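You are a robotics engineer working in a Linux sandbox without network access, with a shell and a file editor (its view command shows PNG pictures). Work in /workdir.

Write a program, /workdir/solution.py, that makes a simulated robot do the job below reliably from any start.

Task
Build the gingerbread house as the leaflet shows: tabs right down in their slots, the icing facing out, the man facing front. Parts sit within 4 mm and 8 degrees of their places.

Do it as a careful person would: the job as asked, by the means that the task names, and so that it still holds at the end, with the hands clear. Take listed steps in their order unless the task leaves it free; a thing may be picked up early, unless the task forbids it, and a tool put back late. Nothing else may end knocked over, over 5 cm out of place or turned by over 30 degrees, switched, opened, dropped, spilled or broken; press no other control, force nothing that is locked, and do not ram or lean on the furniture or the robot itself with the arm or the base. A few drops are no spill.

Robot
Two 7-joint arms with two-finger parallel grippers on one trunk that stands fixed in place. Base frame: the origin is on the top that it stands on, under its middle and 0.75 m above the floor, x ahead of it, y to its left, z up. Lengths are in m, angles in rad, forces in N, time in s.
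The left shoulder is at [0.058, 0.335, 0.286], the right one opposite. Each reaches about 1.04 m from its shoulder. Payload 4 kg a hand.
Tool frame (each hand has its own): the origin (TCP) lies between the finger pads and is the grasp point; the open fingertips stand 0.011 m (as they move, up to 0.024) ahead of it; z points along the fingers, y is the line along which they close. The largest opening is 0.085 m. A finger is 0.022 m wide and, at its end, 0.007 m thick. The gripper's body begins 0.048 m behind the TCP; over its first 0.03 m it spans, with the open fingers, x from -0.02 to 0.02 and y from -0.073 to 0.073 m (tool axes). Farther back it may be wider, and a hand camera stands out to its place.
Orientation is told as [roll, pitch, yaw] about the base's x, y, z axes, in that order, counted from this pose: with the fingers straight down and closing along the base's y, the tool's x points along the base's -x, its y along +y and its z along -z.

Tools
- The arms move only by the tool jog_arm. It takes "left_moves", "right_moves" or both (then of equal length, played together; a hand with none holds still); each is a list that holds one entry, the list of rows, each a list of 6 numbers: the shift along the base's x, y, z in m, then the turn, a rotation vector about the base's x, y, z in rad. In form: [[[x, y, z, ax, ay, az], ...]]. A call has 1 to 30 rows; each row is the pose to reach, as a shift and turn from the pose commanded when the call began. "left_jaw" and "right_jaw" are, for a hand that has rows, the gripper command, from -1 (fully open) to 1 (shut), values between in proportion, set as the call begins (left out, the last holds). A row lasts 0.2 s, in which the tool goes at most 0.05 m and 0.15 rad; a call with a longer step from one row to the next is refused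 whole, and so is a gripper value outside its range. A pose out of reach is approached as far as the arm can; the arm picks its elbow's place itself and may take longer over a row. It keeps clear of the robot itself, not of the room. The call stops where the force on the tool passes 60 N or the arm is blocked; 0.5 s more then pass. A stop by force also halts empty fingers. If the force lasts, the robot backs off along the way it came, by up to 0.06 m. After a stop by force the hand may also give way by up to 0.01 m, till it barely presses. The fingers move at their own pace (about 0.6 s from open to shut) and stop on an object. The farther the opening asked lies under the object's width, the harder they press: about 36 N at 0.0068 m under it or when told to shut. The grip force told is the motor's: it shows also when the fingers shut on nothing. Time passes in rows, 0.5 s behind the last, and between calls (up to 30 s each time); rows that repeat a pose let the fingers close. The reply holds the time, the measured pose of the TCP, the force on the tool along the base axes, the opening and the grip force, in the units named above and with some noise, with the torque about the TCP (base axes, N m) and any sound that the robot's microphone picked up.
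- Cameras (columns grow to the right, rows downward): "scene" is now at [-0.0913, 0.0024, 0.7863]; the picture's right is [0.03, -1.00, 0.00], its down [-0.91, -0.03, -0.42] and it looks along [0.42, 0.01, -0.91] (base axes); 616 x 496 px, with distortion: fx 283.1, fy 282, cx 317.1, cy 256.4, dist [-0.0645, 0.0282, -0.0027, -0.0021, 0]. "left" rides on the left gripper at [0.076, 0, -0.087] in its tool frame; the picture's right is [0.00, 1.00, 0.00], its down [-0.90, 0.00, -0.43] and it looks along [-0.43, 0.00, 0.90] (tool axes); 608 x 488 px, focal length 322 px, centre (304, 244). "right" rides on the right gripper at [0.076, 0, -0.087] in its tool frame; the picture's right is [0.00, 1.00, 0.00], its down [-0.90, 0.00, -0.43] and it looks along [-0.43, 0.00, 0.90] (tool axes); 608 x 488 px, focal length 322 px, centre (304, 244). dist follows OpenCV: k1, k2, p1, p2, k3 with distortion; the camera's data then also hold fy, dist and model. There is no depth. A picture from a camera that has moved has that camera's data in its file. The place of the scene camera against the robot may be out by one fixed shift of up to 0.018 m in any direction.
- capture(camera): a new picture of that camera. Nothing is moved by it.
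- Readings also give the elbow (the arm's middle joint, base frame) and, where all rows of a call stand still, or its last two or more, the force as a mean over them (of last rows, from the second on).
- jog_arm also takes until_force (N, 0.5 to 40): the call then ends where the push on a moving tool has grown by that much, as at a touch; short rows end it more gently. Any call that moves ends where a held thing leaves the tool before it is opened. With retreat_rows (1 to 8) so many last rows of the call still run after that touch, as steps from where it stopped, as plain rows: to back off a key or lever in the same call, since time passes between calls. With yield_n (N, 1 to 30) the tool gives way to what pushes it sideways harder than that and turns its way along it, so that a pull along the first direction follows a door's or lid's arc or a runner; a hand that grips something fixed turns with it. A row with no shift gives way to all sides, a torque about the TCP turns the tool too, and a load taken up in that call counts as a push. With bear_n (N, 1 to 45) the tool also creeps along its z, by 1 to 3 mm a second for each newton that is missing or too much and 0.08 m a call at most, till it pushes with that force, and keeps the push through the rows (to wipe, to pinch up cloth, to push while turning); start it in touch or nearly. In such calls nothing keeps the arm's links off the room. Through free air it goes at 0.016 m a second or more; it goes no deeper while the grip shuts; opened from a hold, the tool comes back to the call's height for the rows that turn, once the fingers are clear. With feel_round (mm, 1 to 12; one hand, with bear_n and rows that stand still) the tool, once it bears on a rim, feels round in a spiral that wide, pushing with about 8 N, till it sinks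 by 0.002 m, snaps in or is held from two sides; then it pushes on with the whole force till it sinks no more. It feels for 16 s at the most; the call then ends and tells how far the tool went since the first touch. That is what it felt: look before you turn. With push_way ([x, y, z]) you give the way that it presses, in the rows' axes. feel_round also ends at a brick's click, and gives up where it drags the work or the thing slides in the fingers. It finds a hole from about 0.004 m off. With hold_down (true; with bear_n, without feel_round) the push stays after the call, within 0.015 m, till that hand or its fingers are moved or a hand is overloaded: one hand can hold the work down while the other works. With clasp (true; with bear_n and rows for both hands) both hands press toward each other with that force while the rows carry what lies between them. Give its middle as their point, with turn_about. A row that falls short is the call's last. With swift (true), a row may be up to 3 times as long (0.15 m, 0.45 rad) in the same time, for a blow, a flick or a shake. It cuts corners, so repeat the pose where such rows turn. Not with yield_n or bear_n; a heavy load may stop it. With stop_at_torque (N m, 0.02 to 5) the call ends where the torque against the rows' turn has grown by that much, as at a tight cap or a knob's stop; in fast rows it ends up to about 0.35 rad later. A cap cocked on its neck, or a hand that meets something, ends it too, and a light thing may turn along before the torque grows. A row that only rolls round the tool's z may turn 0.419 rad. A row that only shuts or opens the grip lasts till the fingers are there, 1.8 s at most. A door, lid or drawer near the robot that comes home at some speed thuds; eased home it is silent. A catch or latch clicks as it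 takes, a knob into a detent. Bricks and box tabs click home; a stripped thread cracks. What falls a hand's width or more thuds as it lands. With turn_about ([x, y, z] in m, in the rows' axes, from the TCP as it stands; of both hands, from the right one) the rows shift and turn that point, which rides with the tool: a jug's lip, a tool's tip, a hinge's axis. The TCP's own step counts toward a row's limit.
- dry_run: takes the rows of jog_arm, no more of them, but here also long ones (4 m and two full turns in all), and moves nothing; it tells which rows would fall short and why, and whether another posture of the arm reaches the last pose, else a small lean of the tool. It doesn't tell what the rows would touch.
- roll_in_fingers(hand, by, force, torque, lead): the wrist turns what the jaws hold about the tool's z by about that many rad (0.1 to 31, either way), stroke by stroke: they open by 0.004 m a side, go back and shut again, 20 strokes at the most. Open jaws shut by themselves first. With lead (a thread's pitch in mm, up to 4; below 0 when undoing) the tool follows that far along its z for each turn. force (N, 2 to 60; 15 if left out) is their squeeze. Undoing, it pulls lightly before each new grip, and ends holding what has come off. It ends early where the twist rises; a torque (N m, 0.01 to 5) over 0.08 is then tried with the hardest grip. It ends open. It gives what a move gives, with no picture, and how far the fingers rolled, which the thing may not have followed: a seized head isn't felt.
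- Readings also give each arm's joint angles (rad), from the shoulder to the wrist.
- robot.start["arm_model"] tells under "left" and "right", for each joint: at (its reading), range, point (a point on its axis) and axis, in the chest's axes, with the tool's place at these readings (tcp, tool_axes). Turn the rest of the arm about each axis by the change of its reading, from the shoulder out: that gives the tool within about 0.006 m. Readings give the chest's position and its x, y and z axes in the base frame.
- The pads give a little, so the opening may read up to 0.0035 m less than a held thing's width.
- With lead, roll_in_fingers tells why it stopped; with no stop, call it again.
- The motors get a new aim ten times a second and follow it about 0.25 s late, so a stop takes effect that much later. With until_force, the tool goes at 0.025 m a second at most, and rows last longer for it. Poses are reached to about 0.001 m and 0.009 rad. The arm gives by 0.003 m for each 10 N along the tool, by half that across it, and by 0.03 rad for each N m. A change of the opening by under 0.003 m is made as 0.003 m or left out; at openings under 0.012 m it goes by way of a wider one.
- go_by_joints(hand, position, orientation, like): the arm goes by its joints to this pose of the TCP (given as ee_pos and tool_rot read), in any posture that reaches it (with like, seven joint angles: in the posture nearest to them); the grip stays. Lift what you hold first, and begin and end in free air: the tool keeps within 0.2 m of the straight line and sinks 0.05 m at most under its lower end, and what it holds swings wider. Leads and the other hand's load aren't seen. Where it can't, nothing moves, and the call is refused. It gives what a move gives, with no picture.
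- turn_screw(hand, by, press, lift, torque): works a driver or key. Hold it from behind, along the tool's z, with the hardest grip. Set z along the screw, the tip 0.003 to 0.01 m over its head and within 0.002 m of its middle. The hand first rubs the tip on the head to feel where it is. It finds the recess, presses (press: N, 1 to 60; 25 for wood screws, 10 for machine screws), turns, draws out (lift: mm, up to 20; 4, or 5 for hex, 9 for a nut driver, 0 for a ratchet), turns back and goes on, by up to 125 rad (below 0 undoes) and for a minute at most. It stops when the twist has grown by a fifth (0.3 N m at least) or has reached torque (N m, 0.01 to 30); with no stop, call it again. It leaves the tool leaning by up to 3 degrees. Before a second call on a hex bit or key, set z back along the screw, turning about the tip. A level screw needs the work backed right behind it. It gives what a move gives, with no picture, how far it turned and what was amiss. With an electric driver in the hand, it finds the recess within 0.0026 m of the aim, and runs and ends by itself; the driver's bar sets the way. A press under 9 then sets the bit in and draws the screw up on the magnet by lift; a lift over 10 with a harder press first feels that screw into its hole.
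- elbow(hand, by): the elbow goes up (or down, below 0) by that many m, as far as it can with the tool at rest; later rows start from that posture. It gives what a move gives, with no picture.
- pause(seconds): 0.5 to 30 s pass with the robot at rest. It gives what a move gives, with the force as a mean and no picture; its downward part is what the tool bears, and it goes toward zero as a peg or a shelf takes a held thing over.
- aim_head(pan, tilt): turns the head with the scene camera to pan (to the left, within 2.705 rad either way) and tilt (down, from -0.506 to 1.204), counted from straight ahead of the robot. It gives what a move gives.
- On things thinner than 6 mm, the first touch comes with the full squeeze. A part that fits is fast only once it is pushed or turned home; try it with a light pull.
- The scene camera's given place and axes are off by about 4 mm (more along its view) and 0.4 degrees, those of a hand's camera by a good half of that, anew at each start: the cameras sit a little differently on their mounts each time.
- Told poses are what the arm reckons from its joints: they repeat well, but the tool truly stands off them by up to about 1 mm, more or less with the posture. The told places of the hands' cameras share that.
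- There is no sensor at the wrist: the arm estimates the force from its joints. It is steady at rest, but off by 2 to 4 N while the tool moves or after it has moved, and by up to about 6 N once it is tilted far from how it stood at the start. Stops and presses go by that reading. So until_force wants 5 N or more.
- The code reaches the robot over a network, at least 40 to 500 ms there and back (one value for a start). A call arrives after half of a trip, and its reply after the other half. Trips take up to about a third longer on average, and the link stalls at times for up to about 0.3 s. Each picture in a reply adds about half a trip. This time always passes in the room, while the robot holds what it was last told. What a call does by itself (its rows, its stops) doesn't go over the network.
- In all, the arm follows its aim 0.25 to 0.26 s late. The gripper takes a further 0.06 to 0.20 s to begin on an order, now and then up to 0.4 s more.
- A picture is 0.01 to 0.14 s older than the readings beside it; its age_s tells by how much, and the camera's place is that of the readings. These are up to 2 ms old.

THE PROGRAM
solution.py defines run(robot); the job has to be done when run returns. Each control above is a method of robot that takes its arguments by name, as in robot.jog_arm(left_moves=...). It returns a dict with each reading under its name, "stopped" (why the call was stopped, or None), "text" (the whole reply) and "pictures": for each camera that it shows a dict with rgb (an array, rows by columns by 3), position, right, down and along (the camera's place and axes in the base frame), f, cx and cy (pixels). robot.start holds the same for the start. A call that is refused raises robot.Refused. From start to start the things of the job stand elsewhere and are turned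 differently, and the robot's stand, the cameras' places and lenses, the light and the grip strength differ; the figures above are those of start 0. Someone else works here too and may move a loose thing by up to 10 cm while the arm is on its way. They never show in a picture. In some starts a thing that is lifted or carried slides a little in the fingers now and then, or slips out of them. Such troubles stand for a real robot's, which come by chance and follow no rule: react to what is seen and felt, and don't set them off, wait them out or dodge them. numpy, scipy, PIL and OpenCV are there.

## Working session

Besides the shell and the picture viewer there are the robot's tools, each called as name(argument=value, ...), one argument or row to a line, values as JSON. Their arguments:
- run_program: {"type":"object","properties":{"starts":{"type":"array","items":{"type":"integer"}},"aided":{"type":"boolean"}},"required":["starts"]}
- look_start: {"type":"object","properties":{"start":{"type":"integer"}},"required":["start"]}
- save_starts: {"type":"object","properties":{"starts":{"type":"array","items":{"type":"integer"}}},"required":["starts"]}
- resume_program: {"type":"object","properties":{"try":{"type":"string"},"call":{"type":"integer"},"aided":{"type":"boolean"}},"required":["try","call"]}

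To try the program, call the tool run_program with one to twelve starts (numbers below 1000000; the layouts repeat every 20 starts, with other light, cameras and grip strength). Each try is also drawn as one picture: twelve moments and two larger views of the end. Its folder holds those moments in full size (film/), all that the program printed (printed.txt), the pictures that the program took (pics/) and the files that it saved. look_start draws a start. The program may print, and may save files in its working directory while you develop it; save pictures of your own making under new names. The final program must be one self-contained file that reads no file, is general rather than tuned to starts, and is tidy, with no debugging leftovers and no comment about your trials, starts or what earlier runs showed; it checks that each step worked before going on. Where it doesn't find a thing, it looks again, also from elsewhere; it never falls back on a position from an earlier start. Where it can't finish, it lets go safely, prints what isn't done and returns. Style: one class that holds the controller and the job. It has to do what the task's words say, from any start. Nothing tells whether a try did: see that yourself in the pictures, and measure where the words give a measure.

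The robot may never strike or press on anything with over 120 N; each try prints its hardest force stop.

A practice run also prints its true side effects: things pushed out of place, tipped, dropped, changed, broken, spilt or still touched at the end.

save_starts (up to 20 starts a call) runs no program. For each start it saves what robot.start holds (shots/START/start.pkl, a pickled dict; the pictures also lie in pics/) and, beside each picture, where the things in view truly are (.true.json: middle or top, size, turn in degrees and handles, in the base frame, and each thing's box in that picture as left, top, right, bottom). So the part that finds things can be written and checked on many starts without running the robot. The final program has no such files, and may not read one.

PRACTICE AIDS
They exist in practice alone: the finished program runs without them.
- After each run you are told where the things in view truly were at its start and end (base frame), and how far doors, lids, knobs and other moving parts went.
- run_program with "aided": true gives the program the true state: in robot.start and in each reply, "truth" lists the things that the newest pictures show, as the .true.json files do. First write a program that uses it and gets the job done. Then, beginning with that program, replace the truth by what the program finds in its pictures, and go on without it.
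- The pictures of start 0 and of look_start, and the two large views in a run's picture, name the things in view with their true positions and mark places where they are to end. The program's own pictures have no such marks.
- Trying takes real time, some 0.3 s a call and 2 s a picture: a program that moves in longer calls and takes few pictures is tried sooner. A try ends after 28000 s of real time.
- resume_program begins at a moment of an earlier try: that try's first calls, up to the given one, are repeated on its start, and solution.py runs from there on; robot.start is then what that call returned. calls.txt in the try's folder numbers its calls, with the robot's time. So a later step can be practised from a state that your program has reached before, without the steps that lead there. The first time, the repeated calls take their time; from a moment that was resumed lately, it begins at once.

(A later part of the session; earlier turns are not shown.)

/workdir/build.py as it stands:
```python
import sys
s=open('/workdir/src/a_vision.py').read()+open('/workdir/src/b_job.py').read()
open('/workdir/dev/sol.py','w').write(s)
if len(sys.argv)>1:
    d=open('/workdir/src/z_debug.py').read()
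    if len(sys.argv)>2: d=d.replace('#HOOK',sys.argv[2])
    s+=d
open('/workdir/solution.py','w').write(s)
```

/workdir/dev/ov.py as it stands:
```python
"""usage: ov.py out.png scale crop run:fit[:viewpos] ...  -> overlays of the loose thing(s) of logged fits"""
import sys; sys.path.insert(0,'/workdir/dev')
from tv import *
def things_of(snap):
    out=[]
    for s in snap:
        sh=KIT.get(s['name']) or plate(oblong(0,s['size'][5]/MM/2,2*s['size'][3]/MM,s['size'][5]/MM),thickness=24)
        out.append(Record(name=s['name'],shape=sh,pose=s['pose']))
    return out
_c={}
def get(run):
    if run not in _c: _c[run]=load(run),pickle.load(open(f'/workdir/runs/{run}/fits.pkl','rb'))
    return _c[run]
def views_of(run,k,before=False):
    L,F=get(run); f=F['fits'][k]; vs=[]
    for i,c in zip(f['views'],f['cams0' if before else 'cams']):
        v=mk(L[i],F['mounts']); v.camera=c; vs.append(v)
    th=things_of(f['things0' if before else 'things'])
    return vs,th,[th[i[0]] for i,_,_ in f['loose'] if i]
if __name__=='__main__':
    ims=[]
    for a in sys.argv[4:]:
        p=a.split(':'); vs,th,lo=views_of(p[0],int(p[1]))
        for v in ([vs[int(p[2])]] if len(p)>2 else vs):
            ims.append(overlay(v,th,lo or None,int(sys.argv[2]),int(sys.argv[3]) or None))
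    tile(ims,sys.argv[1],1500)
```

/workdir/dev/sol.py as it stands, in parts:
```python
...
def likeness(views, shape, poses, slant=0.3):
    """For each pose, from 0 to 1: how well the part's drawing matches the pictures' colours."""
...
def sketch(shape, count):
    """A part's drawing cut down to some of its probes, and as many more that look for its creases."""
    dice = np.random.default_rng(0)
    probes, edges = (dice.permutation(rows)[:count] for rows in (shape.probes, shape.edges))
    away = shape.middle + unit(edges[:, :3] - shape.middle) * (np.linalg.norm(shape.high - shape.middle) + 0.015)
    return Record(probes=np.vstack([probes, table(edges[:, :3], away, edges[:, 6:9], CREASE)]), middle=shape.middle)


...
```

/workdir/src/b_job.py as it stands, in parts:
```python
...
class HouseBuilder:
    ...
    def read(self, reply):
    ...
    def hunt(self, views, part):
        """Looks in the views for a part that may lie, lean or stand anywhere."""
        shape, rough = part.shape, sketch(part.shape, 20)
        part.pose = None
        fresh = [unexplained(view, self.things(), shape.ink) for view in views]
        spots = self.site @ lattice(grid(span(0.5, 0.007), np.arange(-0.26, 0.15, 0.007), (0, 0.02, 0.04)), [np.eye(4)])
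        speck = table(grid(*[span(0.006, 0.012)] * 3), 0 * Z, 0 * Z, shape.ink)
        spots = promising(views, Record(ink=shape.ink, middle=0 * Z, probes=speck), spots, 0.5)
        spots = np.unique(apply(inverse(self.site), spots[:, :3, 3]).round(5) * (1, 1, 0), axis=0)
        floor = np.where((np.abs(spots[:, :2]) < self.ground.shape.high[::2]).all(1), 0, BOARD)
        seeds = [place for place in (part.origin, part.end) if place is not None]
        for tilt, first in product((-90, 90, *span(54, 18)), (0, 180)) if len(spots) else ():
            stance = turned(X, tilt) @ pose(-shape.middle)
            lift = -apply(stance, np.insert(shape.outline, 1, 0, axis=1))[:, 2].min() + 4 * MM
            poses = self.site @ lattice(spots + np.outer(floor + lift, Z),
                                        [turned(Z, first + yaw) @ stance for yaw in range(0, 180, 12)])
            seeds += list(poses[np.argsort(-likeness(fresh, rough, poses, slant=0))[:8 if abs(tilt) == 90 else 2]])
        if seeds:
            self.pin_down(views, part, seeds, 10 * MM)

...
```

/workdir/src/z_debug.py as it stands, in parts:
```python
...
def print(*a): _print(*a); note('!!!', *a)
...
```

```bash
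cd /workdir; sed -n 640,892p src/b_job.py; cat src/z_debug.py; cat dev/hook5.py; cat dev/t23.py
```

```text
    def best_fit(self, views, part, guesses, frame, spread, reaches, **terms):
        """Fits the part from each guess and keeps the result that finds the most edges."""
        best = None
        for guess, reach in product(guesses, reaches):
            part.pose = guess
            fit([Record(**vars(view)) for view in views], self.things(), [(part, frame, spread)], reach=reach, **terms)
            if best is None or part.hits > 1.1 * best[0]:
                best = part.hits, part.match, part.pose
        part.hits, part.match, part.pose = best

    def measure_held(self, face_on):
        """Measures the held part against the ground; returns its pose in the hand's told frame.

        Seen from its edge, a part only tells whether it has slid; then None is returned.
        """
        part, views = self.held["left"], [self.look(hand) for hand in HANDS]
        if face_on:
            part.sweets = part.seat, sweet_rows(views[0], part.shape, part.seat)
        elif abs(row_shift(part.sweets[1], sweet_rows(views[0], part.shape, part.sweets[0]))) > 3:
            return None
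        fit(views, self.things(), [], [self.ground])
        tool = views[0].camera @ inverse(self.mounts["left"] @ MOUNT)
        guesses, spread = [tool @ part.seat], SLIDING * (0.25, 1, 0.25, 1, 0.25, 1)
        if face_on:
            slides = lattice(grid(span(0.016, 0.002), (0,), span(0.016, 0.002)),
                             [turned(Y, angle) for angle in span(24, 2)])
            poses = tool @ PINCH @ slides @ inverse(PINCH) @ part.seat
            guesses.append(poses[likeness(views, part.shape, poses).argmax()])
            if part.name == "lollipop":
                guesses.append(guesses[0] @ pose(3.5 * MM * Z))
            spread = SLIDING * (np.array([1, 2, 1, 4, 1, 4]) if part.hold.edgewise else 1)
        self.best_fit(views, part, guesses, tool @ PINCH, spread, (4, 9) if face_on else (4,),
                      anchors=[self.ground], wobble=(0.3 * MM, 0.6e-3))
        if face_on and not self.shows(part):
            self.held["left"], part.pose = None, None
            raise RuntimeError("it is not in the hand")
        part.seat = inverse(tool) @ part.pose
        return inverse(self.tool["left"]) @ part.pose

    @staticmethod
    def shows(part):
        return part.hits > 20 and part.match > (0.06 if part.name == "candy stick" else 0.25)

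    @staticmethod
    def misfit(part, goal):
        """How far a part's middle is from its place, and by how many degrees it is turned."""
        change = inverse(goal) @ part.pose
        turn = rotvec(change) * ((0, 1, 1) if part.name == "candy stick" else 1)
        middle = part.shape.high * Z / 2
        return np.linalg.norm(apply(change, middle) - middle), np.linalg.norm(turn) / DEG

    def in_its_hole(self, part):
        placed = part.name == "lollipop" and part.grip is not None and part.pose is not None
        return placed and self.misfit(part, part.end)[0] < 6 * MM

    def examine(self, views, part):
        """Measures a part that should sit in its place. Returns its misfit."""
        if part.name == "lollipop":
            leans = [(0, 0)] + arc(0, 0, 5.5 * DEG, pieces=8)[1:]
            guesses = [part.end @ about(RIM, pose(turn=(x, y, 0))) for x, y in leans]
            self.best_fit(views, part, guesses, part.end @ pose(RIM), LEANING, (5,), anchors=[self.ground])
        else:
            slips = (0, -0.008, 0.008) if part.name == "candy stick" else (0,)
            self.best_fit(views, part, [part.end @ pose(slip * X) for slip in slips],
                          part.end @ pose(part.shape.middle), FREE, (5, 12), anchors=[self.ground])
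        return self.misfit(part, part.end)

    # ------------------------------------------------------------ setting a part

    def bring(self, part, target):
        """Carries the part to a pose, where the right hand's camera comes to watch it."""
        left = self.across("left", target @ inverse(part.seat))
        right = self.watcher_to(part, target)
        self.travel({"left": left, "right": [self.aim["right"]] * max(len(left) - len(right) + 2, 0) + right})

    def faces_front(self, goal):
        return abs(goal[:3, 0] @ self.site[:3, 0]) > 0.5

    def line_up(self, part, goal):
        """Measures the held part and brings it to just over its place. Returns its seat in the hand.

        The watcher has to see the part along the line of the fingers, so some are first shown to it.
        """
        if self.faces_front(goal) and not part.hold.edgewise:
            self.bring(part, raised(goal, 0.018))
            return self.measure_held(face_on=True)
        x, y, _ = apply(inverse(self.site), goal[:3, 3])
        spot, yaws = {"candy stick": ((0, y, 0.14), (0, 180)), "man": ((-0.19, y, 0.045), (-90,))}.get(
            part.name, ((np.sign(x) * 0.16, y, 0.075), (0,)))
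        self.bring(part, min((self.site @ pose(spot) @ turned(Z, yaw) for yaw in yaws),
                             key=lambda shown: strain("left", shown @ inverse(part.seat))))
        seat = self.measure_held(face_on=True)
        if part.name == "wall":
            askew = goal @ turned(Z, -22 * np.sign(x))
            stops = [raised(askew, 0.085), raised(askew, 0.022)]
            last = route("left", *(end @ inverse(seat) for end in (stops[-1], raised(goal, 0.018))), pace=0.001)
        else:
            yaw = np.arctan2(*(inverse(self.site) @ goal)[1::-1, 0])
            stops = [self.site @ pose(spot, yaw * Z), raised(goal, 0.045), raised(goal, 0.022)]
            last = []
        self.travel({"left": self.way("left", *(end @ inverse(seat) for end in stops)) + last,
                     "right": self.watcher_to(part, goal)})
        return self.measure_held(face_on=False)

    def set_down(self, part):
        """Puts the held part in its place, and lets go once it is seen to be home."""
        goal = final = part.end
        press = 0 if part.name in ("candy stick", "roof") else 1 * MM
        if part.name == "roof":
            second = any(other.name == "roof" and other.done for other in self.parts)
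            steep = [goal @ pose((0, 3.5 * MM, 7 * MM * np.sin(angle * DEG))) @ turned(X, angle) @ pose(-3.5 * MM * Y)
                     for angle in ((8, 8) if second else (5, 1))]
            goal, final = steep[0] @ pose(2 * MM * Z), steep[1]
        for _ in range(4):
            seat = self.line_up(part, goal)
            if seat is not None:
                stops = (end @ inverse(seat) for end in (raised(goal, 0.012), goal, raised(final, -press)))
                self.move({"left": self.way("left", *stops, pace=0.004)}, touch=7)
                if self.measure_held(self.faces_front(goal)) is not None:
                    shift, turn = self.misfit(part, final)
                    if shift < 2.5 * MM and turn < 3:
                        return self.let_go(part)
            self.go("left", raised(self.aim["left"], 0.022), pace=0.008)
        raise RuntimeError("it does not go into its place")

    def plant(self, part):
        """Sticks the held lollipop in its hole in stages, since a miss pushes it up between the pads."""
        self.bring(part, raised(part.end, 0.018))
        for aside in (0, 0, 1.2, -1.2, 2.2, -2.2):
            hole = pose(aside * MM * self.site[:3, 0]) @ part.end
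            seat = self.measure_held(face_on=True)
            for heights in ((13,), (12, 6.3), (0,)):
                stops = (raised(hole, height * MM) @ inverse(seat) for height in heights)
                self.move({"left": self.way("left", *stops, pace=0.002)}, touch=7)
                seat = self.measure_held(face_on=True)
                if (inverse(part.end) @ part.pose)[2, 3] > (heights[-1] + 2) * MM:
                    break
            else:
                part.grip = inverse(part.end) @ self.aim["left"]
                return self.let_go(part)
            self.go("left", raised(part.end, 0.016) @ inverse(seat), pace=0.004)
        raise RuntimeError("it does not go into its hole")

    def inspect(self, part):
        """Looks closely whether a part that was let go sits in its place. Returns its misfit."""
        x, y, _ = apply(inverse(self.site), part.end[:3, 3])
        if part.name in ("wall", "roof"):
            self.travel({"left": self.across("left", self.upright(np.sign(x) * 0.1, y, 0.17, 90 + np.sign(x) * 80))})
        views = [self.look(hand) for hand in HANDS]
        self.follow_ground(views)
        misfit = self.examine(views, part)
        if not self.shows(part):
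            part.pose, part.done = None, False
            raise RuntimeError("it is not in its place")
        return misfit

    def stand_up(self, part):
        """Pinches a lollipop that has toppled against its hole's rim, and lets go of it upright."""
        fall = (apply(inverse(part.end) @ part.pose, DISC) - DISC) * (1, 1, 0)
        self.set_fingers("left", 0.03)
        if self.feel_down("left", part.end @ pose(fall * X) @ part.grip) < 2 * MM:
            part.grip = pose(-0.12 * fall * Y) @ part.grip
            self.pinch("left", IN_ITS_HOLE)
            self.move({"left": self.way("left", part.end @ pose(-0.06 * fall * X) @ part.grip, pace=0.0015)})
        self.let_go(part)

    # ------------------------------------------------------------ the job

    def effort(self, part, goal):
        if part.pose is None:
            return np.inf
        return np.linalg.norm(part.pose[:3, 3] - goal[:3, 3]) + np.linalg.norm(rotvec(inverse(part.pose) @ goal))

    def install(self, part):
        """Takes the part and sets it, again if need be. Returns whether it sits in its place."""
        for attempt in range(7):
            try:
                if not self.held["left"] and self.in_its_hole(part):
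                    self.set_out("left", drawn_back(part.end @ part.grip, 0.06), 0.03)
                    self.travel({"right": self.watcher_to(part, part.end)})
                else:
                    if not self.held["left"]:
                        self.take(part)
                    (self.plant if part.name == "lollipop" else self.set_down)(part)
                shift, turn = self.inspect(part)
                for _ in range(7 if part.name == "lollipop" else 0):
                    if turn > 3:
                        self.stand_up(part)
                        shift, turn = self.inspect(part)
                lenient = attempt > 1 or part.name == "lollipop"
                part.done = (shift < 3.8 * MM and turn < 7.5) if lenient else (shift < 2.5 * MM and turn < 3.5)
                if part.done:
                    return True
                print(f"{part.name}: {shift / MM:.1f} mm and {turn:.0f} degrees out of place")
            except (RuntimeError, self.robot.Refused) as trouble:
                print(f"{part.name}: {trouble}")
        return False

    def review(self):
        """Looks the house over from all sides, and sets again what has shifted and can be reached."""
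        views = self.tour()
        self.follow_ground(views)
        for part in self.parts:
            if part.done:
                shift, turn = self.examine(views, part)
                if self.shows(part):
                    part.done = shift < 3.5 * MM and turn < 6.3
                elif part.name != "wall":
                    part.pose, part.done = None, False
        for part in self.parts:
            if not part.done and part.end is not None and part.name in TWO_FACED + ("man",):
                self.install(part)

    def wind_up(self):
        """Puts down whatever a hand still holds, and takes both hands clear."""
        if self.held["right"]:
            self.lay_down("right")
        part = self.held["left"]
        if part:
            target = part.origin @ inverse(part.seat)
            self.set_out("left", raised(target, 0.03))
            self.feel_down("left", target)
            self.let_go(part)
        self.set_out("left", self.upright(0.1, 0.05, 0.28, 90))

    def build(self):
        self.survey()
        for name, goal in STEPS:
            spare = [part for part in self.parts if part.name == name and part.goal is None]
            part = min(spare, key=lambda part: self.effort(part, self.site @ goal))
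            part.goal = goal
            if not self.install(part):
                return
        self.review()

    def work(self):
        for stage in (self.build, self.wind_up):
            try:
                stage()
            except (RuntimeError, self.robot.Refused) as trouble:
                print(trouble)
            if self.site is None:
                break
        missing = [name for name, _ in STEPS]
        for part in self.parts:
            if part.done:
                missing.remove(part.name)
        print("Not done: " + ", ".join(missing) if missing else "The house is built.")


def run(robot):
    HouseBuilder(robot).work()


# ================= practice only =================
import pickle, time, traceback
np.set_printoptions(precision=2, suppress=True, linewidth=200)
_fit = fit
_B = None
_out = open('detail.txt', 'w')
_print = print
def note(*a): _print(*a, file=_out); _out.flush()
def print(*a): _print(*a); note('!!!', *a)
def _six(T): return np.r_[T[:3, 3] * 1000, rotvec(T) / DEG]
def _snap(t): return dict(name=t.name, pose=t.pose.copy(), size=np.r_[t.shape.low, t.shape.high])
def fit(views, things, loose, anchors=(), **kw):
    before = [t.pose for t, _, _ in loose]; cams = [v.camera for v in views]; snap0 = [_snap(t) for t in things]
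    _fit(views, things, loose, anchors, **kw)
    _B.fits.append(dict(views=[v.index for v in views], cams0=cams, cams=[v.camera for v in views], things0=snap0, things=[_snap(t) for t in things],
        loose=[([i for i, o in enumerate(things) if o is t], f, s) for t, f, s in loose], kw={k: v for k, v in kw.items() if k != 'mounts'}, anchors=len(anchors)))
    for (t, f, s), b in zip(loose, before):
        at = _six(inverse(_B.site) @ t.pose) if _B.site is not None else _six(t.pose)
        off = _six(inverse(t.end) @ t.pose) if getattr(t, 'end', None) is not None else ''
        note('  fit', len(_B.fits) - 1, [v.index for v in views] if len(views) < 4 else len(views), t.name, 'm %.2f/%d' % (t.match, t.hits), 'moved', _six(inverse(b) @ t.pose), *(('off', off) if len(off) and np.abs(off[:3]).max() < 40 else ('at', at)))
    if not loose: note('  cams', len(_B.fits) - 1, 'g %.2f' % anchors[0].match, *[_six(inverse(v.tool) @ v.camera @ inverse(c) @ v.tool) for v, c in zip(views, cams)])
_row_shift = row_shift
def row_shift(a, b):
    s = _row_shift(a, b); note('  rows', s, round(float(a.sum())), round(float(b.sum()))); return s
class Spy:
    def __init__(s, robot): s.r = robot; s.n = 0; s.start = robot.start; s.Refused = robot.Refused; s.last = dict(robot.start); s.limit = 750; s.before = None
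    def __getattr__(s, name):
        def call(**kw):
            s.n += 1
            if s.n > s.limit: raise KeyboardInterrupt('too many calls')
            if s.before: kw = s.before(name, kw) or kw
            rep = getattr(s.r, name)(**kw); s.rep = rep
            if name not in ('capture', 'dry_run'):
                s.last = rep
                h = 'right' if 'right_moves' in kw and 'left_moves' not in kw else 'left'
                p = np.array(rep[h + '_ee_pos']); p = apply(inverse(_B.site), p) if _B.site is not None else p
                extra = [l[:200] for l in rep['text'].split('\n') if l and not l.startswith(('left_', 'right_', 't:', 'chest', 'head pan', 'left joints', 'right joints'))]
                n = len((kw.get('left_moves') or kw.get('right_moves') or [[]])[0])
                note(s.n, rep['t'], name[:3], n, h[0] + 'U' * ('until_force' in kw), np.round(p * 1000, 1), 'F', rep[h + '_ft_force'], 'w', rep[h + '_gripper_width'], rep[h + '_grasp_force'], (rep['stopped'] or '')[:90], *[e for e in extra if e[:30] not in (rep['stopped'] or '')],
                      *(('jL', np.round(rep['left_joint angles'], 1), 'jR', np.round(rep['right_joint angles'], 1)) if n > 9 or n == 0 else ()))
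            return rep
        return call
class Debug(HouseBuilder):
    def look(self, camera):
        v = super().look(camera); rep = self.robot.rep; v.index = len(self.log)
        pic = dict(rep['pictures'][camera])
        self.log.append(dict(tag=self.tag, cam=camera, pic=pic, state={k: x for k, x in self.robot.last.items() if k not in ('pictures', 'arm_model')}, truth=rep.get('truth'), mount=self.mounts.get(camera), call=self.robot.n))
        self.truth = rep.get('truth') or getattr(self, 'truth', None)
        return v
    def search(self, views, part, *a, **k):
        t = time.time(); p = super().search(views, part, *a, **k); note('search', part.name, p, round(time.time() - t, 2)); return p
    def truths(self, part):
        for t in self.truth or []:
            if part.name in t['name'] and part.pose is not None:
                d = np.array(t['centre']) - apply(part.pose, (part.shape.low + part.shape.high) / 2)
                if np.linalg.norm(d) < .05: return ('TRUE', d @ self.site[:3, :3] * 1000, t.get('yaw'), t.get('tilt'))
        return ('TRUE?', [(np.round(apply(inverse(self.site), t['centre']) * 1000), t.get('tilt')) for t in self.truth or [] if part.name in t['name']])
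    def pin_down(self, views, part, seeds, size):
        t = time.time(); self.hunts.append(dict(views=[v.index for v in views], cams=[v.camera for v in views], things=[_snap(o) for o in self.things(part)], name=part.name, origin=part.origin, end=part.end, site=self.site, seeds=seeds, size=size))
        super().pin_down(views, part, seeds, size)
        note('PIN', len(self.hunts) - 1, part.name, 'm %.2f/%d' % (part.match, part.hits), part.pose is not None and (np.round(apply(inverse(self.site) @ part.pose, part.shape.middle) * 1000), 'up', part.pose[2, :3]), *self.truths(part), round(time.time() - t, 1))
    def plan_by_edges(self, part):
        o = super().plan_by_edges(part); note('EDGES', part.name, o.hand, o.hold.frame[:3, 3] * 1000, 'offers', o.offers, 'gap %.1f cost %.1f' % (o.gap * 1000, o.cost)); return o
    def examine(self, views, part):
        out = super().examine(views, part)
        if len(views) > 2: note('REVIEW', part.name, '%.1f %.1f' % (out[0] * 1000, out[1]), 'm %.2f/%d' % (part.match, part.hits), *self.truths(part))
        return out
    def move(self, paths, opening=None, touch=None):
        part = self.held['left']; n = len(paths.get('left', ()))
        if part and n > 7 and not touch and self.drops.get(id(part)) and self.luck.random() < (1 if self.faces_front(part.end) else .6):
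            self.drops[id(part)] -= 1; k = int(self.luck.integers(1, n)); note('!!! FORCED DROP', part.name, k, n)
            cut = lambda a, b: {h: (p + [p[-1]] * 99)[a:b] for h, p in paths.items()}
            if super().move(cut(0, k)): super().move(cut(k, k + 3), part.hold.width + .012)
            self.set_fingers('left', part.hold.width + .012, 3); self.set_fingers('left', part.hold.width - part.hold.under)
            return False
        return super().move(paths, opening, touch)
    def plan(self, part, *a, **k):
        out = super().plan(part, *a, **k); note('plan', part.name, _six(out.grip @ DOWN), 'gaps', np.array(out.gaps) * 1000); return out
    def install(self, part):
        self.tag = part.name; note('=====', part.name, 'call', self.robot.n)
        if self.luck.random() < self.drop_rate.get(part.name, self.drop_rate.get('*', 0)): self.drops[id(part)] = 1
        return super().install(part)
    def pinch(self, hand, hold):
        self.tries = []; out = super().pinch(hand, hold); note('GRIP', self.tag, hand, ' '.join('%.1f/%.1f' % t for t in self.tries[::2])); self.tries = []; return out
    tries = []
    def set_fingers(self, hand, opening, rows=1):
        super().set_fingers(hand, opening, rows); self.tries = self.tries + [(self.opening[hand] * 1000, self.squeeze[hand])]
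    def let_go(self, part):
        note('SEATED', part.name, _six(inverse(part.end) @ part.pose)); super().let_go(part)
    def inspect(self, part):
        out = super().inspect(part); note('INSPECT', part.name, '%.1f %.1f' % (out[0] * 1000, out[1]), 'm %.2f/%d' % (part.match, part.hits))
        for t in self.truth or []:
            mid = apply(part.end, (part.shape.low + part.shape.high) / 2)
            if part.name in t['name'] and np.linalg.norm(np.array(t['centre']) - mid) < 0.04:
                note('  TRUTH', t['name'], (np.array(t['centre']) - mid) @ self.site[:3, :3] * 1000, t.get('yaw'), t.get('tilt'), t.get('foot_top_z'))
        return out
def run(robot):
    global _B
    _B = Debug(Spy(robot)); _B.log = []; _B.fits = []; _B.tag = ''; _B.hunts = []; _B.drops = {}; _B.drop_rate = {}; _B.luck = np.random.default_rng(int(robot.start['pictures']['scene']['rgb'].sum()))
    #HOOK
    try:
        _B.work()
    except BaseException:
        note(traceback.format_exc()); _print(traceback.format_exc()[-300:])
    _print('calls', _B.robot.n, 't', _B.robot.last['t'], 'site', _B.site is not None and _six(_B.site))
    pickle.dump(_B.log, open('log.pkl', 'wb')); pickle.dump(dict(hunts=_B.hunts, fits=_B.fits, site=_B.site, mounts=_B.mounts), open('fits.pkl', 'wb'))
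_B.drop_rate = {'lollipop': .25, 'roof': .15, 'man': .15, 'candy stick': .2}
def inst(part, real=_B.install):
    ok = real(part)
    if not ok and part.name in TWO_FACED + ('man',): _B.wind_up(); return True
    return ok
_B.install = inst
"""offline hunts: t23.py glob [name] ; overlays in /tmp/a.png"""
import sys,glob,os,time; sys.path.insert(0,'/workdir/dev')
from ov import *
import sol
ims=[]
for run in sorted(sum((glob.glob('/workdir/runs/'+g) for g in sys.argv[1].split(',')),[])):
    run=os.path.basename(run)
    try: L,F=get(run)
    except Exception: continue
    seen=set()
    for k,h in enumerate(F.get('hunts',[])):
        if len(h['views'])<5 or h['name'] in seen or (len(sys.argv)>2 and h['name'] not in sys.argv[2].split(',')): continue
        seen.add(h['name']); vs=[]
        for i,c in zip(h['views'],h['cams']):
            v=mk(L[i],F['mounts']); v.camera=c; vs.append(v)
        B=sol.HouseBuilder.__new__(sol.HouseBuilder); th=things_of(h['things']); B.site=h['site']; B.ground=th[0]; B.holders=[]
        part=Record(name=h['name'],shape=KIT[h['name']],pose=None,origin=h['origin'],end=h['end'],match=0,hits=0); B.parts=th[1:]+[part]
        B.shows=lambda p:True
        t=time.time(); B.hunt(vs,part)
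        old=re.findall(r'PIN %d .*? m (\S+) (False|\(array\(\[.*?\])'%k,open(f'/workdir/runs/{run}/detail.txt').read()) if (re:=__import__('re')) else 0
        print(run[:3],run[-3:],k,h['name'],'m %.2f/%d'%(part.match,part.hits),np.round(apply(inverse(B.site)@part.pose,part.shape.middle)*1000),part.pose[2,:3],'%.0fs'%(time.time()-t),'old',*(re.sub(r'[ .]+,|\(array\(| ',' ',x) for x in (old[0] if old else ())),flush=True)
        best=max(vs,key=lambda v:len(visible_edges(v,part,B.things())) * v.lens[0,0]/np.linalg.norm(v.camera[:3,3]-part.pose[:3,3]))
        ims.append(overlay(best,B.things(),[part],1,45))
tile(ims,'/tmp/a.png',1300)
```

```bash
cd /workdir; python3 - <<'E'
import re
s=open('src/b_job.py').read()
old="""            seeds += list(poses[np.argsort(-likeness(fresh, rough, poses, slant=0))[:8 if abs(tilt) == 90 else 2]])
"""
new="""            for drawing, keep in zip(drawings, (2000, 6 if abs(tilt) == 90 else 3)):
                poses = poses[np.argsort(-likeness(fresh, drawing, poses, slant=0))[:keep]]
            seeds += list(poses)
"""
assert old in s
s=s.replace(old,new).replace("shape, rough = part.shape, sketch(part.shape, 20)","shape, drawings = part.shape, [sketch(part.shape, count) for count in (20, 200)]")
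open('src/b_job.py','w').write(s)
E
python3 build.py; ls runs | tr '\n' ' ' | sed 's/_start/_/g' | cut -c1-3000; time python3 dev/t23.py "020_start138,020_start136"
```

```text
002_8 003_8 004_8 005_8 006_10 006_12 006_8 007_8 008_8 009_107 009_108 010_104 010_107 010_108 011_100 011_102 011_103 011_105 011_107 011_109 012_111 012_113 012_115 012_117 012_118 012_120 013_107 013_111 013_113 014_101 014_106 014_110 014_112 014_114 014_116 014_119 014_127 015_101 015_106 015_112 015_116 016_121 016_122 016_123 016_124 016_125 016_126 017_100 017_101 017_102 017_103 017_104 017_105 018_101 018_103 018_104 018_116 019_128 019_129 019_130 019_131 019_132 019_133 019_134 019_135 020_136 020_137 020_138 020_139 020_140 020_141 020_142 020_143 020_144 020_145 020_146 020_147 
020 136 0 lollipop m 0.29/201 [-165.   22.   -0.] [-0.87 -0.47 -0.12] 9s old 0.38/267  [-166    24    -2.]
020 136 1 man m 0.70/495 [-192.  -78.   24.] [0.01 0.   1.  ] 22s old 0.19/140 False
020 138 0 roof m 0.63/849 [79. 20. 37.] [-0.   -0.25  0.97] 30s old 0.19/147 False
real	1m2.536s
user	1m42.941s
sys	0m1.346s
```

View /tmp/a.png

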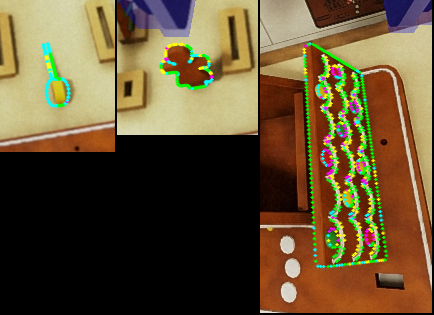

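```bash
cd /workdir; cp /tmp/a.png /tmp/a0.png; time python3 dev/t23.py "016_*,019_*,020_start137,020_start139,020_start14*"
```

```text
016 121 0 wall m 0.68/752 [152.  52.  -2.] [-0.22  0.97  0.01] 30s old 0.69/770  [153   52   -2.]
016 122 0 lollipop m 0.49/367 [102. -51.   8.] [-0.   -1.    0.09] 10s old 0.70/441  [102  -52    5.]
016 123 0 fir m 0.56/194 [-281. -149.   28.] [-0.    0.01  1.  ] 28s old 0.51/178  [-281  -149    28.]
016 124 0 fir m 0.61/208 [-281. -150.   28.] [-0.  0.  1.] 30s old 0.58/200  [-281  -150    28.]
016 124 1 wall m 0.69/1115 [98. 22. 31.] [-0.  0.  1.] 28s old 0.50/455  [107  184   19.]
016 125 0 man m 0.78/357 [-224. -139.   -2.] [ 0.32  0.94 -0.14] 26s old 0.78/357  [-224  -139    -2.]
016 126 0 lollipop m 0.45/250 [160.   2.  -9.] [-0.05  1.    0.04] 13s old 0.38/264  [160    2   -9.]
019 129 0 lollipop m 0.22/133 [214.  26.   3.] [ 0.66 -0.54  0.52] 10s old 0.45/290  [217   32   -0.]
019 133 0 candy stick m 0.33/586 [  0.  24. 113.] [0. 0. 1.] 12s old 0.22/394  [  1   24  112.]
019 133 1 lollipop m 0.21/191 [184.  16.  -9.] [0.13 0.99 0.02] 9s old 0.48/343  [184   16   -9.]
020 137 0 lollipop m 0.42/338 [140.  19.  -7.] [ 0.54  0.84 -0.02] 10s old 0.45/348  [139   19   -8.]
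020 139 0 roof m 0.09/182 [-97. 165.  31.] [-0.48 -0.77 -0.41] 29s old 0.79/902  [127   -5   29.]
020 139 2 lollipop m 0.23/214 [162.  33.  -9.] [ 0.09 -0.99  0.13] 9s old 0.53/476  [161   32   -9.]
020 139 4 man m 0.67/334 [-192. -142.   35.] [-0.01  0.01  1.  ] 21s old 0.63/301  [-192  -142    35.]
020 141 0 wall m 0.77/926 [-174.   23.   18.] [0.01 0.02 1.  ] 26s old 0.31/271  [ 89  156   58.]
020 142 0 lollipop m 0.24/66 [ 201. -144.   44.] [-0.28  0.65  0.7 ] 8s old 0.35/87  [ 199  -144    46.]
020 144 0 candy stick m 0.06/24 [13. 85. 27.] [-0.76  0.    0.65] 13s old 0.06/105  [120   83   11.]
020 144 7 lollipop m 0.40/296 [171. -60.  -0.] [-0.74  0.65  0.18] 9s old 0.48/357  [171  -60   -0.]
real	5m30.617s
user	8m41.956s
sys	0m8.333s
```

View /tmp/a.png

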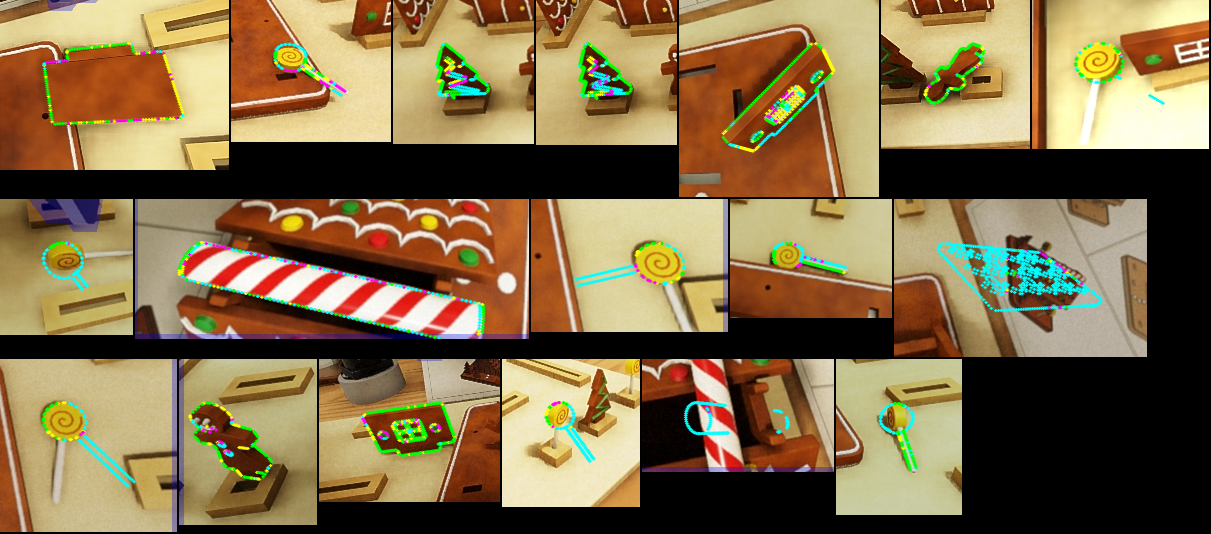

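```bash
cd /workdir; grep -n "def hunt" -A42 dev/b_job_019.py; cat dev/ov.py; grep -n "PIN" runs/020_start139/detail.txt
```

```text
381:    def hunt(self, views, part):
382-        """Looks in the views for a part that may lie or lean anywhere, or still stand where it stood."""
383-        shape, centred = part.shape, pose(-part.shape.middle)
384-        part.pose = None
385-        fresh = [unexplained(view, self.things()) for view in views]
386-        spots = self.site @ lattice(grid(span(0.5, 0.007), np.arange(-0.26, 0.18, 0.007), (-0.004, 0.02)), [np.eye(4)])
387-        speck = Record(ink=shape.ink, middle=0 * Z, probes=table(grid(*[span(0.006, 0.012)] * 3), 0 * Z, 0 * Z, shape.ink))
388-        spots = apply(inverse(self.site), promising(fresh, speck, spots, 0.25)[:, :3, 3])
389-        seeds = [place for place in (part.origin, part.end) if place is not None]
390-        for face, first in product((-90, 90), range(0, 360, 60)) if len(spots) else ():
391-            poses = self.site @ lattice(spots, [turned(Z, first + yaw) @ turned(X, face) @ centred
392-                                                for yaw in range(0, 60, 12)])
393-            seeds.append(poses[likeness(fresh, shape, poses, slant=0).argmax()])
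394-        if seeds:
395-            self.pin_down(views, part, seeds, 12 * MM)
396-
397-    def pin_down(self, views, part, seeds, size):
398-        """Measures a part that is roughly in one of some poses. Its pose is None if it does not show there."""
399-        fresh = [unexplained(view, self.things(part)) for view in views]
400-        poses, scores = climb(fresh, part.shape, np.array(seeds), size)
401-        guesses = list(poses[scores >= 0.85 * scores[0]][:4]) or [poses[0]]
402-        self.best_fit(views, part, guesses, guesses[0] @ pose(part.shape.middle), FREE, (5,), wobble=STEADY)
403-        if not self.shows(part):
404-            part.pose = None
405-        elif part.name == "candy stick":
406-            _, y, z = part.pose[2, :3]
407-            part.pose = part.pose @ about(part.shape.middle, turned(X, -np.arctan2(y, z) / DEG))
408-
409-    # ------------------------------------------------------------ planning a grip
410-
411-    def clearance(self, tool, opening, but, beside=None):
412-        """The least gap between a hand and the board, any thing but one, or a hand beside it."""
413-        points = apply(tool, np.vstack(hand_boxes(opening)))
414-        gap = points[:, 2].min() - self.site[2, 3] - BOARD + 4 * MM
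415-        for thing in self.things(but):
416-            if np.linalg.norm(thing.pose[:3, 3] - tool[:3, 3]) < 0.35:
417-                gap = min(gap, distance_to(thing.shape, apply(inverse(thing.pose), points)).min())
418-        if beside:
419-            other = cKDTree(apply(self.tool[beside], np.vstack(hand_boxes(self.opening[beside]))))
420-            gap = min(gap, other.query(points, distance_upper_bound=0.03)[0].min() - 3 * MM)
421-        return gap
422-
423-    def plan(self, part):
"""usage: ov.py out.png scale crop run:fit[:viewpos] ...  -> overlays of the loose thing(s) of logged fits"""
import sys; sys.path.insert(0,'/workdir/dev')
from tv import *
def things_of(snap):
    out=[]
    for s in snap:
        sh=KIT.get(s['name']) or plate(oblong(0,s['size'][5]/MM/2,2*s['size'][3]/MM,s['size'][5]/MM),thickness=24)
        out.append(Record(name=s['name'],shape=sh,pose=s['pose']))
    return out
_c={}
def get(run):
    if run not in _c: _c[run]=load(run),pickle.load(open(f'/workdir/runs/{run}/fits.pkl','rb'))
    return _c[run]
def views_of(run,k,before=False):
    L,F=get(run); f=F['fits'][k]; vs=[]
    for i,c in zip(f['views'],f['cams0' if before else 'cams']):
        v=mk(L[i],F['mounts']); v.camera=c; vs.append(v)
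    th=things_of(f['things0' if before else 'things'])
    return vs,th,[th[i[0]] for i,_,_ in f['loose'] if i]
if __name__=='__main__':
    ims=[]
    for a in sys.argv[4:]:
        p=a.split(':'); vs,th,lo=views_of(p[0],int(p[1]))
        for v in ([vs[int(p[2])]] if len(p)>2 else vs):
            ims.append(overlay(v,th,lo or None,int(sys.argv[2]),int(sys.argv[3]) or None))
    tile(ims,sys.argv[1],1500)
216:PIN 0 roof m 0.79/902 (array([127.,  -5.,  29.]), 'up', array([-0.4 ,  0.92,  0.02])) TRUE? [] 2.2
248:PIN 1 roof m 0.69/307 (array([  22., -163.,  191.]), 'up', array([-0.  ,  0.04,  1.  ])) TRUE? [] 0.1
411:PIN 2 lollipop m 0.53/476 (array([161.,  32.,  -9.]), 'up', array([ 0.02, -1.  , -0.05])) TRUE? [] 0.8
427:PIN 3 lollipop m 0.76/50 (array([ -19., -124.,  222.]), 'up', array([0.09, 0.01, 1.  ])) TRUE? [] 0.1
601:PIN 4 man m 0.63/301 (array([-192., -142.,   35.]), 'up', array([-0.01, -0.  ,  1.  ])) TRUE? [] 0.8
```

```bash
cd /workdir; sed -n 243,275p src/a_vision.py; grep -h "fit .*candy stick" runs/020_*/detail.txt runs/019_*/detail.txt | awk '{for(i=1;i<=NF;i++) if($i=="m") print $(i+1)}' | sort | awk -F/ '{printf "%s/%s ", $1,$2}'; echo; grep -h "INSPECT candy\|REVIEW candy" runs/020_*/detail.txt runs/019_*/detail.txt | cut -c1-60
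```

```text
def skeleton(shape):
    """Points spread over the middle plane of a part's bounding box."""
    low, high = shape.low, shape.high
    return grid(np.linspace(low[0], high[0], 7), (0,), np.linspace(low[2], high[2], 5))


def distance_to(shape, points):
    """How far points, given in a part's frame, lie outside it (below 0: inside)."""
    cell = ((points[..., ::2] - shape.corner) * 2 / MM).round().astype(int)
    rows, columns = shape.distance.shape
    flat = shape.distance[cell[..., 1].clip(0, rows - 1), cell[..., 0].clip(0, columns - 1)]
    deep = np.abs(points[..., 1]) - shape.high[1]
    return np.where((flat > 0) & (deep > 0), np.hypot(flat, deep), np.maximum(flat, deep))


# ---------------------------------------------------------------- the hand

FULL_OPENING = 0.085
DOWN = np.diag([-1.0, 1.0, -1.0, 1.0])
MOUNT = pose((0.0757, 0, -0.0874)) @ turned(Y, -25.47) @ turned(Z, 90)


def fingertip(opening):
    """How far the fingertips stand ahead of the TCP."""
    return 0.0245 - 0.0135 * (opening / FULL_OPENING) ** 2


def hand_boxes(opening):
    """Points of boxes that cover a hand, in its tool frame: first the fingers', last the wrist's."""
    gap, tip = opening / 2 / MM, fingertip(opening) / MM
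    finger = [(11, gap, gap + 7, tip - 38, tip), (11, gap, gap + 14, tip - 40, tip - 5),
              (15, gap, gap + 31, tip - 54, tip - 38), (20, gap * 0.8, 55 + gap / 2, -55, tip - 54)]
    boxes = [((-x, x), (side * y0, side * y1), (z0, z1))
0.00/0 0.00/2 0.00/2 0.00/2 0.01/2 0.01/2 0.01/3 0.01/3 0.01/4 0.01/5 0.01/6 0.01/6 0.02/10 0.02/11 0.02/26 0.02/4 0.02/5 0.02/5 0.02/5 0.02/5 0.02/6 0.02/7 0.02/9 0.02/9 0.03/14 0.03/15 0.03/35 0.03/35 0.03/36 0.03/48 0.03/49 0.04/11 0.04/19 0.04/21 0.04/42 0.04/53 0.04/61 0.05/21 0.05/25 0.05/62 0.05/66 0.05/91 0.06/105 0.06/114 0.06/23 0.06/30 0.06/63 0.06/67 0.06/68 0.06/87 0.06/90 0.06/94 0.07/102 0.07/115 0.07/27 0.07/30 0.07/75 0.07/81 0.08/117 0.08/35 0.09/23 0.09/42 0.09/46 0.10/150 0.10/47 0.10/51 0.10/81 0.11/110 0.11/46 0.11/49 0.11/52 0.11/53 0.11/55 0.11/55 0.11/75 0.11/83 0.12/144 0.12/52 0.12/52 0.12/58 0.12/59 0.12/60 0.12/61 0.12/61 0.13/33 0.13/35 0.13/52 0.13/64 0.13/66 0.13/66 0.14/127 0.14/159 0.14/37 0.14/38 0.14/38 0.14/64 0.14/65 0.14/68 0.15/72 0.15/74 0.16/41 0.16/77 0.16/78 0.16/85 0.17/161 0.17/194 0.17/210 0.17/44 0.17/45 0.17/46 0.17/82 0.17/84 0.17/85 0.18/49 0.18/88 0.20/52 0.20/54 0.20/99 0.20/99 0.21/101 0.21/102 0.21/104 0.22/107 0.22/108 0.22/109 0.22/394 0.22/57 0.22/58 0.23/112 0.23/112 0.23/113 0.23/113 0.23/115 0.23/115 0.23/115 0.23/183 0.23/402 0.23/61 0.24/115 0.24/116 0.24/116 0.24/117 0.24/117 0.24/117 0.24/118 0.24/119 0.24/119 0.24/223 0.24/237 0.24/329 0.24/420 0.24/426 0.24/432 0.25/120 0.25/123 0.25/123 0.25/124 0.25/124 0.25/247 0.25/444 0.25/448 0.25/448 0.25/449 0.25/451 0.25/456 0.25/65 0.26/126 0.26/126 0.26/126 0.26/128 0.26/129 0.26/130 0.26/207 0.26/459 0.26/462 0.26/469 0.26/477 0.26/479 0.26/68 0.27/131 0.27/133 0.27/133 0.27/134 0.27/134 0.27/135 0.27/135 0.27/135 0.27/137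 0.27/472 0.27/472 0.27/475 0.27/478 0.27/484 0.27/485 0.27/494 0.28/136 0.28/136 0.28/137 0.28/137 0.28/140 0.28/140 0.28/494 0.28/511 0.29/141 0.29/143 0.29/143 0.29/145 0.29/147 0.29/514 0.29/514 0.30/146 0.30/146 0.30/146 0.30/147 0.30/147 0.30/148 0.30/148 0.30/149 0.30/149 0.31/150 0.31/150 0.31/150 0.31/151 0.31/152 0.31/153 0.31/153 0.31/153 0.31/153 0.31/154 0.31/155 0.31/561 0.32/155 0.32/155 0.32/156 0.32/156 0.32/156 0.32/157 0.32/157 0.32/157 0.32/157 0.32/158 0.32/158 0.32/158 0.32/159 0.32/159 0.32/161 0.32/84 0.33/159 0.33/160 0.33/160 0.33/161 0.33/161 0.33/161 0.33/162 0.33/162 0.33/163 0.33/163 0.33/163 0.33/164 0.33/164 0.33/165 0.33/165 0.33/165 0.33/165 0.33/165 0.33/166 0.34/168 0.34/168 0.34/169 0.34/170 0.35/172 0.35/172 0.35/173 0.35/175 0.35/176 0.35/176 0.35/177 0.36/178 0.36/178 0.36/178 0.36/179 0.36/180 0.36/180 0.36/180 0.36/181 0.36/181 0.36/182 0.36/635 0.36/641 0.36/641 0.37/184 0.37/185 0.37/185 0.37/185 0.37/186 0.37/186 0.37/647 0.37/650 0.37/656 0.37/663 0.37/663 0.37/663 0.37/663 0.37/664 0.37/665 0.37/665 0.37/670 0.37/99 0.38/102 0.38/188 0.38/188 0.38/188 0.38/189 0.38/189 0.38/191 0.38/193 0.38/687 0.38/693 0.39/104 0.39/104 0.39/193 0.39/193 0.39/194 0.39/194 0.39/196 0.39/197 0.39/197 0.39/698 0.39/700 0.39/702 0.39/702 0.39/705 0.39/706 0.39/706 0.39/707 0.39/707 0.39/708 0.39/709 0.39/709 0.39/710 0.40/196 0.40/199 0.40/199 0.40/199 0.40/200 0.40/710 0.40/718 0.40/719 0.41/108 0.41/202 0.41/203 0.41/204 0.41/204 0.41/204 0.41/205 0.41/207 0.41/208 0.41/730 0.41/730 0.41/731 0.41/732 0.41/733 0.42/110 0.42/212 0.42/760 0.42/761 0.43/215 0.43/216 
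INSPECT candy stick 0.4 0.3 m 0.35/177
REVIEW candy stick 0.4 0.2 m 0.36/641 TRUE? []
INSPECT candy stick 1.1 0.2 m 0.37/185
REVIEW candy stick 1.2 0.3 m 0.37/663 TRUE? []
INSPECT candy stick 0.4 0.2 m 0.39/197
REVIEW candy stick 0.6 0.2 m 0.37/663 TRUE? []
INSPECT candy stick 0.3 0.3 m 0.41/204
REVIEW candy stick 0.2 0.4 m 0.39/710 TRUE? []
INSPECT candy stick 0.4 0.4 m 0.43/215
REVIEW candy stick 0.4 0.4 m 0.41/733 TRUE? []
INSPECT candy stick 1.4 0.2 m 0.41/208
REVIEW candy stick 1.2 0.1 m 0.39/706 TRUE? []
INSPECT candy stick 1.4 0.1 m 0.37/186
REVIEW candy stick 1.6 0.2 m 0.39/698 TRUE? []
INSPECT candy stick 0.6 0.4 m 0.38/191
REVIEW candy stick 0.8 0.4 m 0.39/702 TRUE? []
INSPECT candy stick 1.0 0.4 m 0.38/189
REVIEW candy stick 1.0 0.3 m 0.37/650 TRUE? []
INSPECT candy stick 7.5 0.2 m 0.39/194
INSPECT candy stick 0.4 0.3 m 0.38/193
REVIEW candy stick 0.7 0.5 m 0.39/708 TRUE? []
INSPECT candy stick 1.3 1.1 m 0.36/180
INSPECT candy stick 0.9 0.2 m 0.41/207
REVIEW candy stick 0.9 0.3 m 0.40/719 TRUE? []
INSPECT candy stick 5.5 0.3 m 0.38/188
INSPECT candy stick 1.1 0.1 m 0.40/199
REVIEW candy stick 1.1 0.1 m 0.42/761 TRUE? []
INSPECT candy stick 1.0 0.2 m 0.40/199
REVIEW candy stick 1.1 0.3 m 0.38/693 TRUE? []
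INSPECT candy stick 0.5 0.2 m 0.39/193
INSPECT candy stick 1.2 0.3 m 0.41/204
REVIEW candy stick 1.2 0.3 m 0.41/730 TRUE? []
INSPECT candy stick 0.3 0.6 m 0.36/181
REVIEW candy stick 0.3 0.5 m 0.37/670 TRUE? []
```

```bash
cd /workdir; python3 - <<'E'
import re,glob
for f in sorted(glob.glob('runs/0[12][09]_*/detail.txt'))[-20:]:
    best={}
    for l in open(f):
        m=re.match(r'  fit \d+ (\[.*?\]|\d+) candy stick m (\S+)/(\d+)',l)
        if m: best[m[1]]=max(best.get(m[1],(0,0)),(float(m[2]),int(m[3])))
    print(f[5:17],' '.join('%s:%.2f/%d'%(k.count(',')+1 if k[0]=='[' else k,*v) for k,v in best.items()))
E
```

```text
019_start128 10:0.17/194 1:0.20/52 2:0.17/82 2:0.22/107 2:0.24/119 2:0.39/194 1:0.42/110 2:0.31/150 2:0.31/151 2:0.33/162 2:0.39/196 9:0.39/709
019_start129 10:0.10/81 1:0.26/68 2:0.26/126 2:0.30/146 2:0.34/170 2:0.37/186
019_start130 10:0.11/110 1:0.32/84 2:0.33/161 2:0.32/155 2:0.33/165 2:0.41/207 9:0.40/719
019_start131 10:0.17/161 1:0.20/54 2:0.21/101 2:0.26/129 2:0.26/130 2:0.38/188 1:0.39/104 2:0.33/161 2:0.33/162 2:0.34/168 2:0.40/200 9:0.42/761
019_start132 10:0.14/159 1:0.14/38 2:0.25/120 2:0.21/102 2:0.23/112 2:0.40/199 9:0.38/693
019_start133 10:0.14/127 1:0.14/37 2:0.14/68 2:0.04/21 9:0.22/394 1:0.38/102 2:0.28/136 2:0.31/153 2:0.33/164 2:0.39/194
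019_start134 10:0.24/223 1:0.22/57 2:0.33/160 2:0.35/172 2:0.36/180 2:0.41/204 9:0.41/732
019_start135 10:0.07/81 1:0.14/38 2:0.21/104 2:0.23/115 2:0.24/119 2:0.36/182 9:0.37/670
020_start136 10:0.11/75 1:0.09/23 2:0.25/123 2:0.24/117 2:0.29/143 2:0.36/178 9:0.36/641
020_start137 10:0.10/150 1:0.13/33 2:0.29/141 2:0.30/146 2:0.32/156 2:0.37/185 9:0.37/665
020_start138 10:0.11/83
020_start139 10:0.23/183 1:0.25/65 2:0.28/137 2:0.29/143 2:0.32/158 2:0.40/196 9:0.37/665
020_start140 10:0.20/99 1:0.17/44 2:0.33/159 2:0.32/157 2:0.35/173 2:0.41/204 9:0.39/710
020_start141 10:0.16/85
020_start142 10:0.24/329 1:0.17/45 2:0.24/116 2:0.22/108 2:0.24/117 2:0.43/216 9:0.41/733
020_start143 10:0.12/144 1:0.16/41 1:0.23/61 2:0.31/152 2:0.30/147 2:0.33/161 2:0.41/208 9:0.40/710
020_start144 10:0.24/237 1:0.13/35 2:0.07/30 2:0.11/49 2:0.12/52 2:0.11/46 2:0.13/52 2:0.06/23 9:0.08/117 1:0.04/11 1:0.01/3 1:0.02/5 1:0.01/2 1:0.02/5 1:0.02/6
020_start145 10:0.17/210 1:0.18/49 2:0.27/135 2:0.32/155 2:0.33/163 2:0.38/188 9:0.39/702
020_start146 10:0.26/207 1:0.22/58 2:0.32/156 2:0.32/156 2:0.33/165 2:0.38/191 9:0.39/706
020_start147 10:0.25/247 1:0.17/46 2:0.27/135 2:0.30/146 2:0.32/158 2:0.38/189 9:0.37/656
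```

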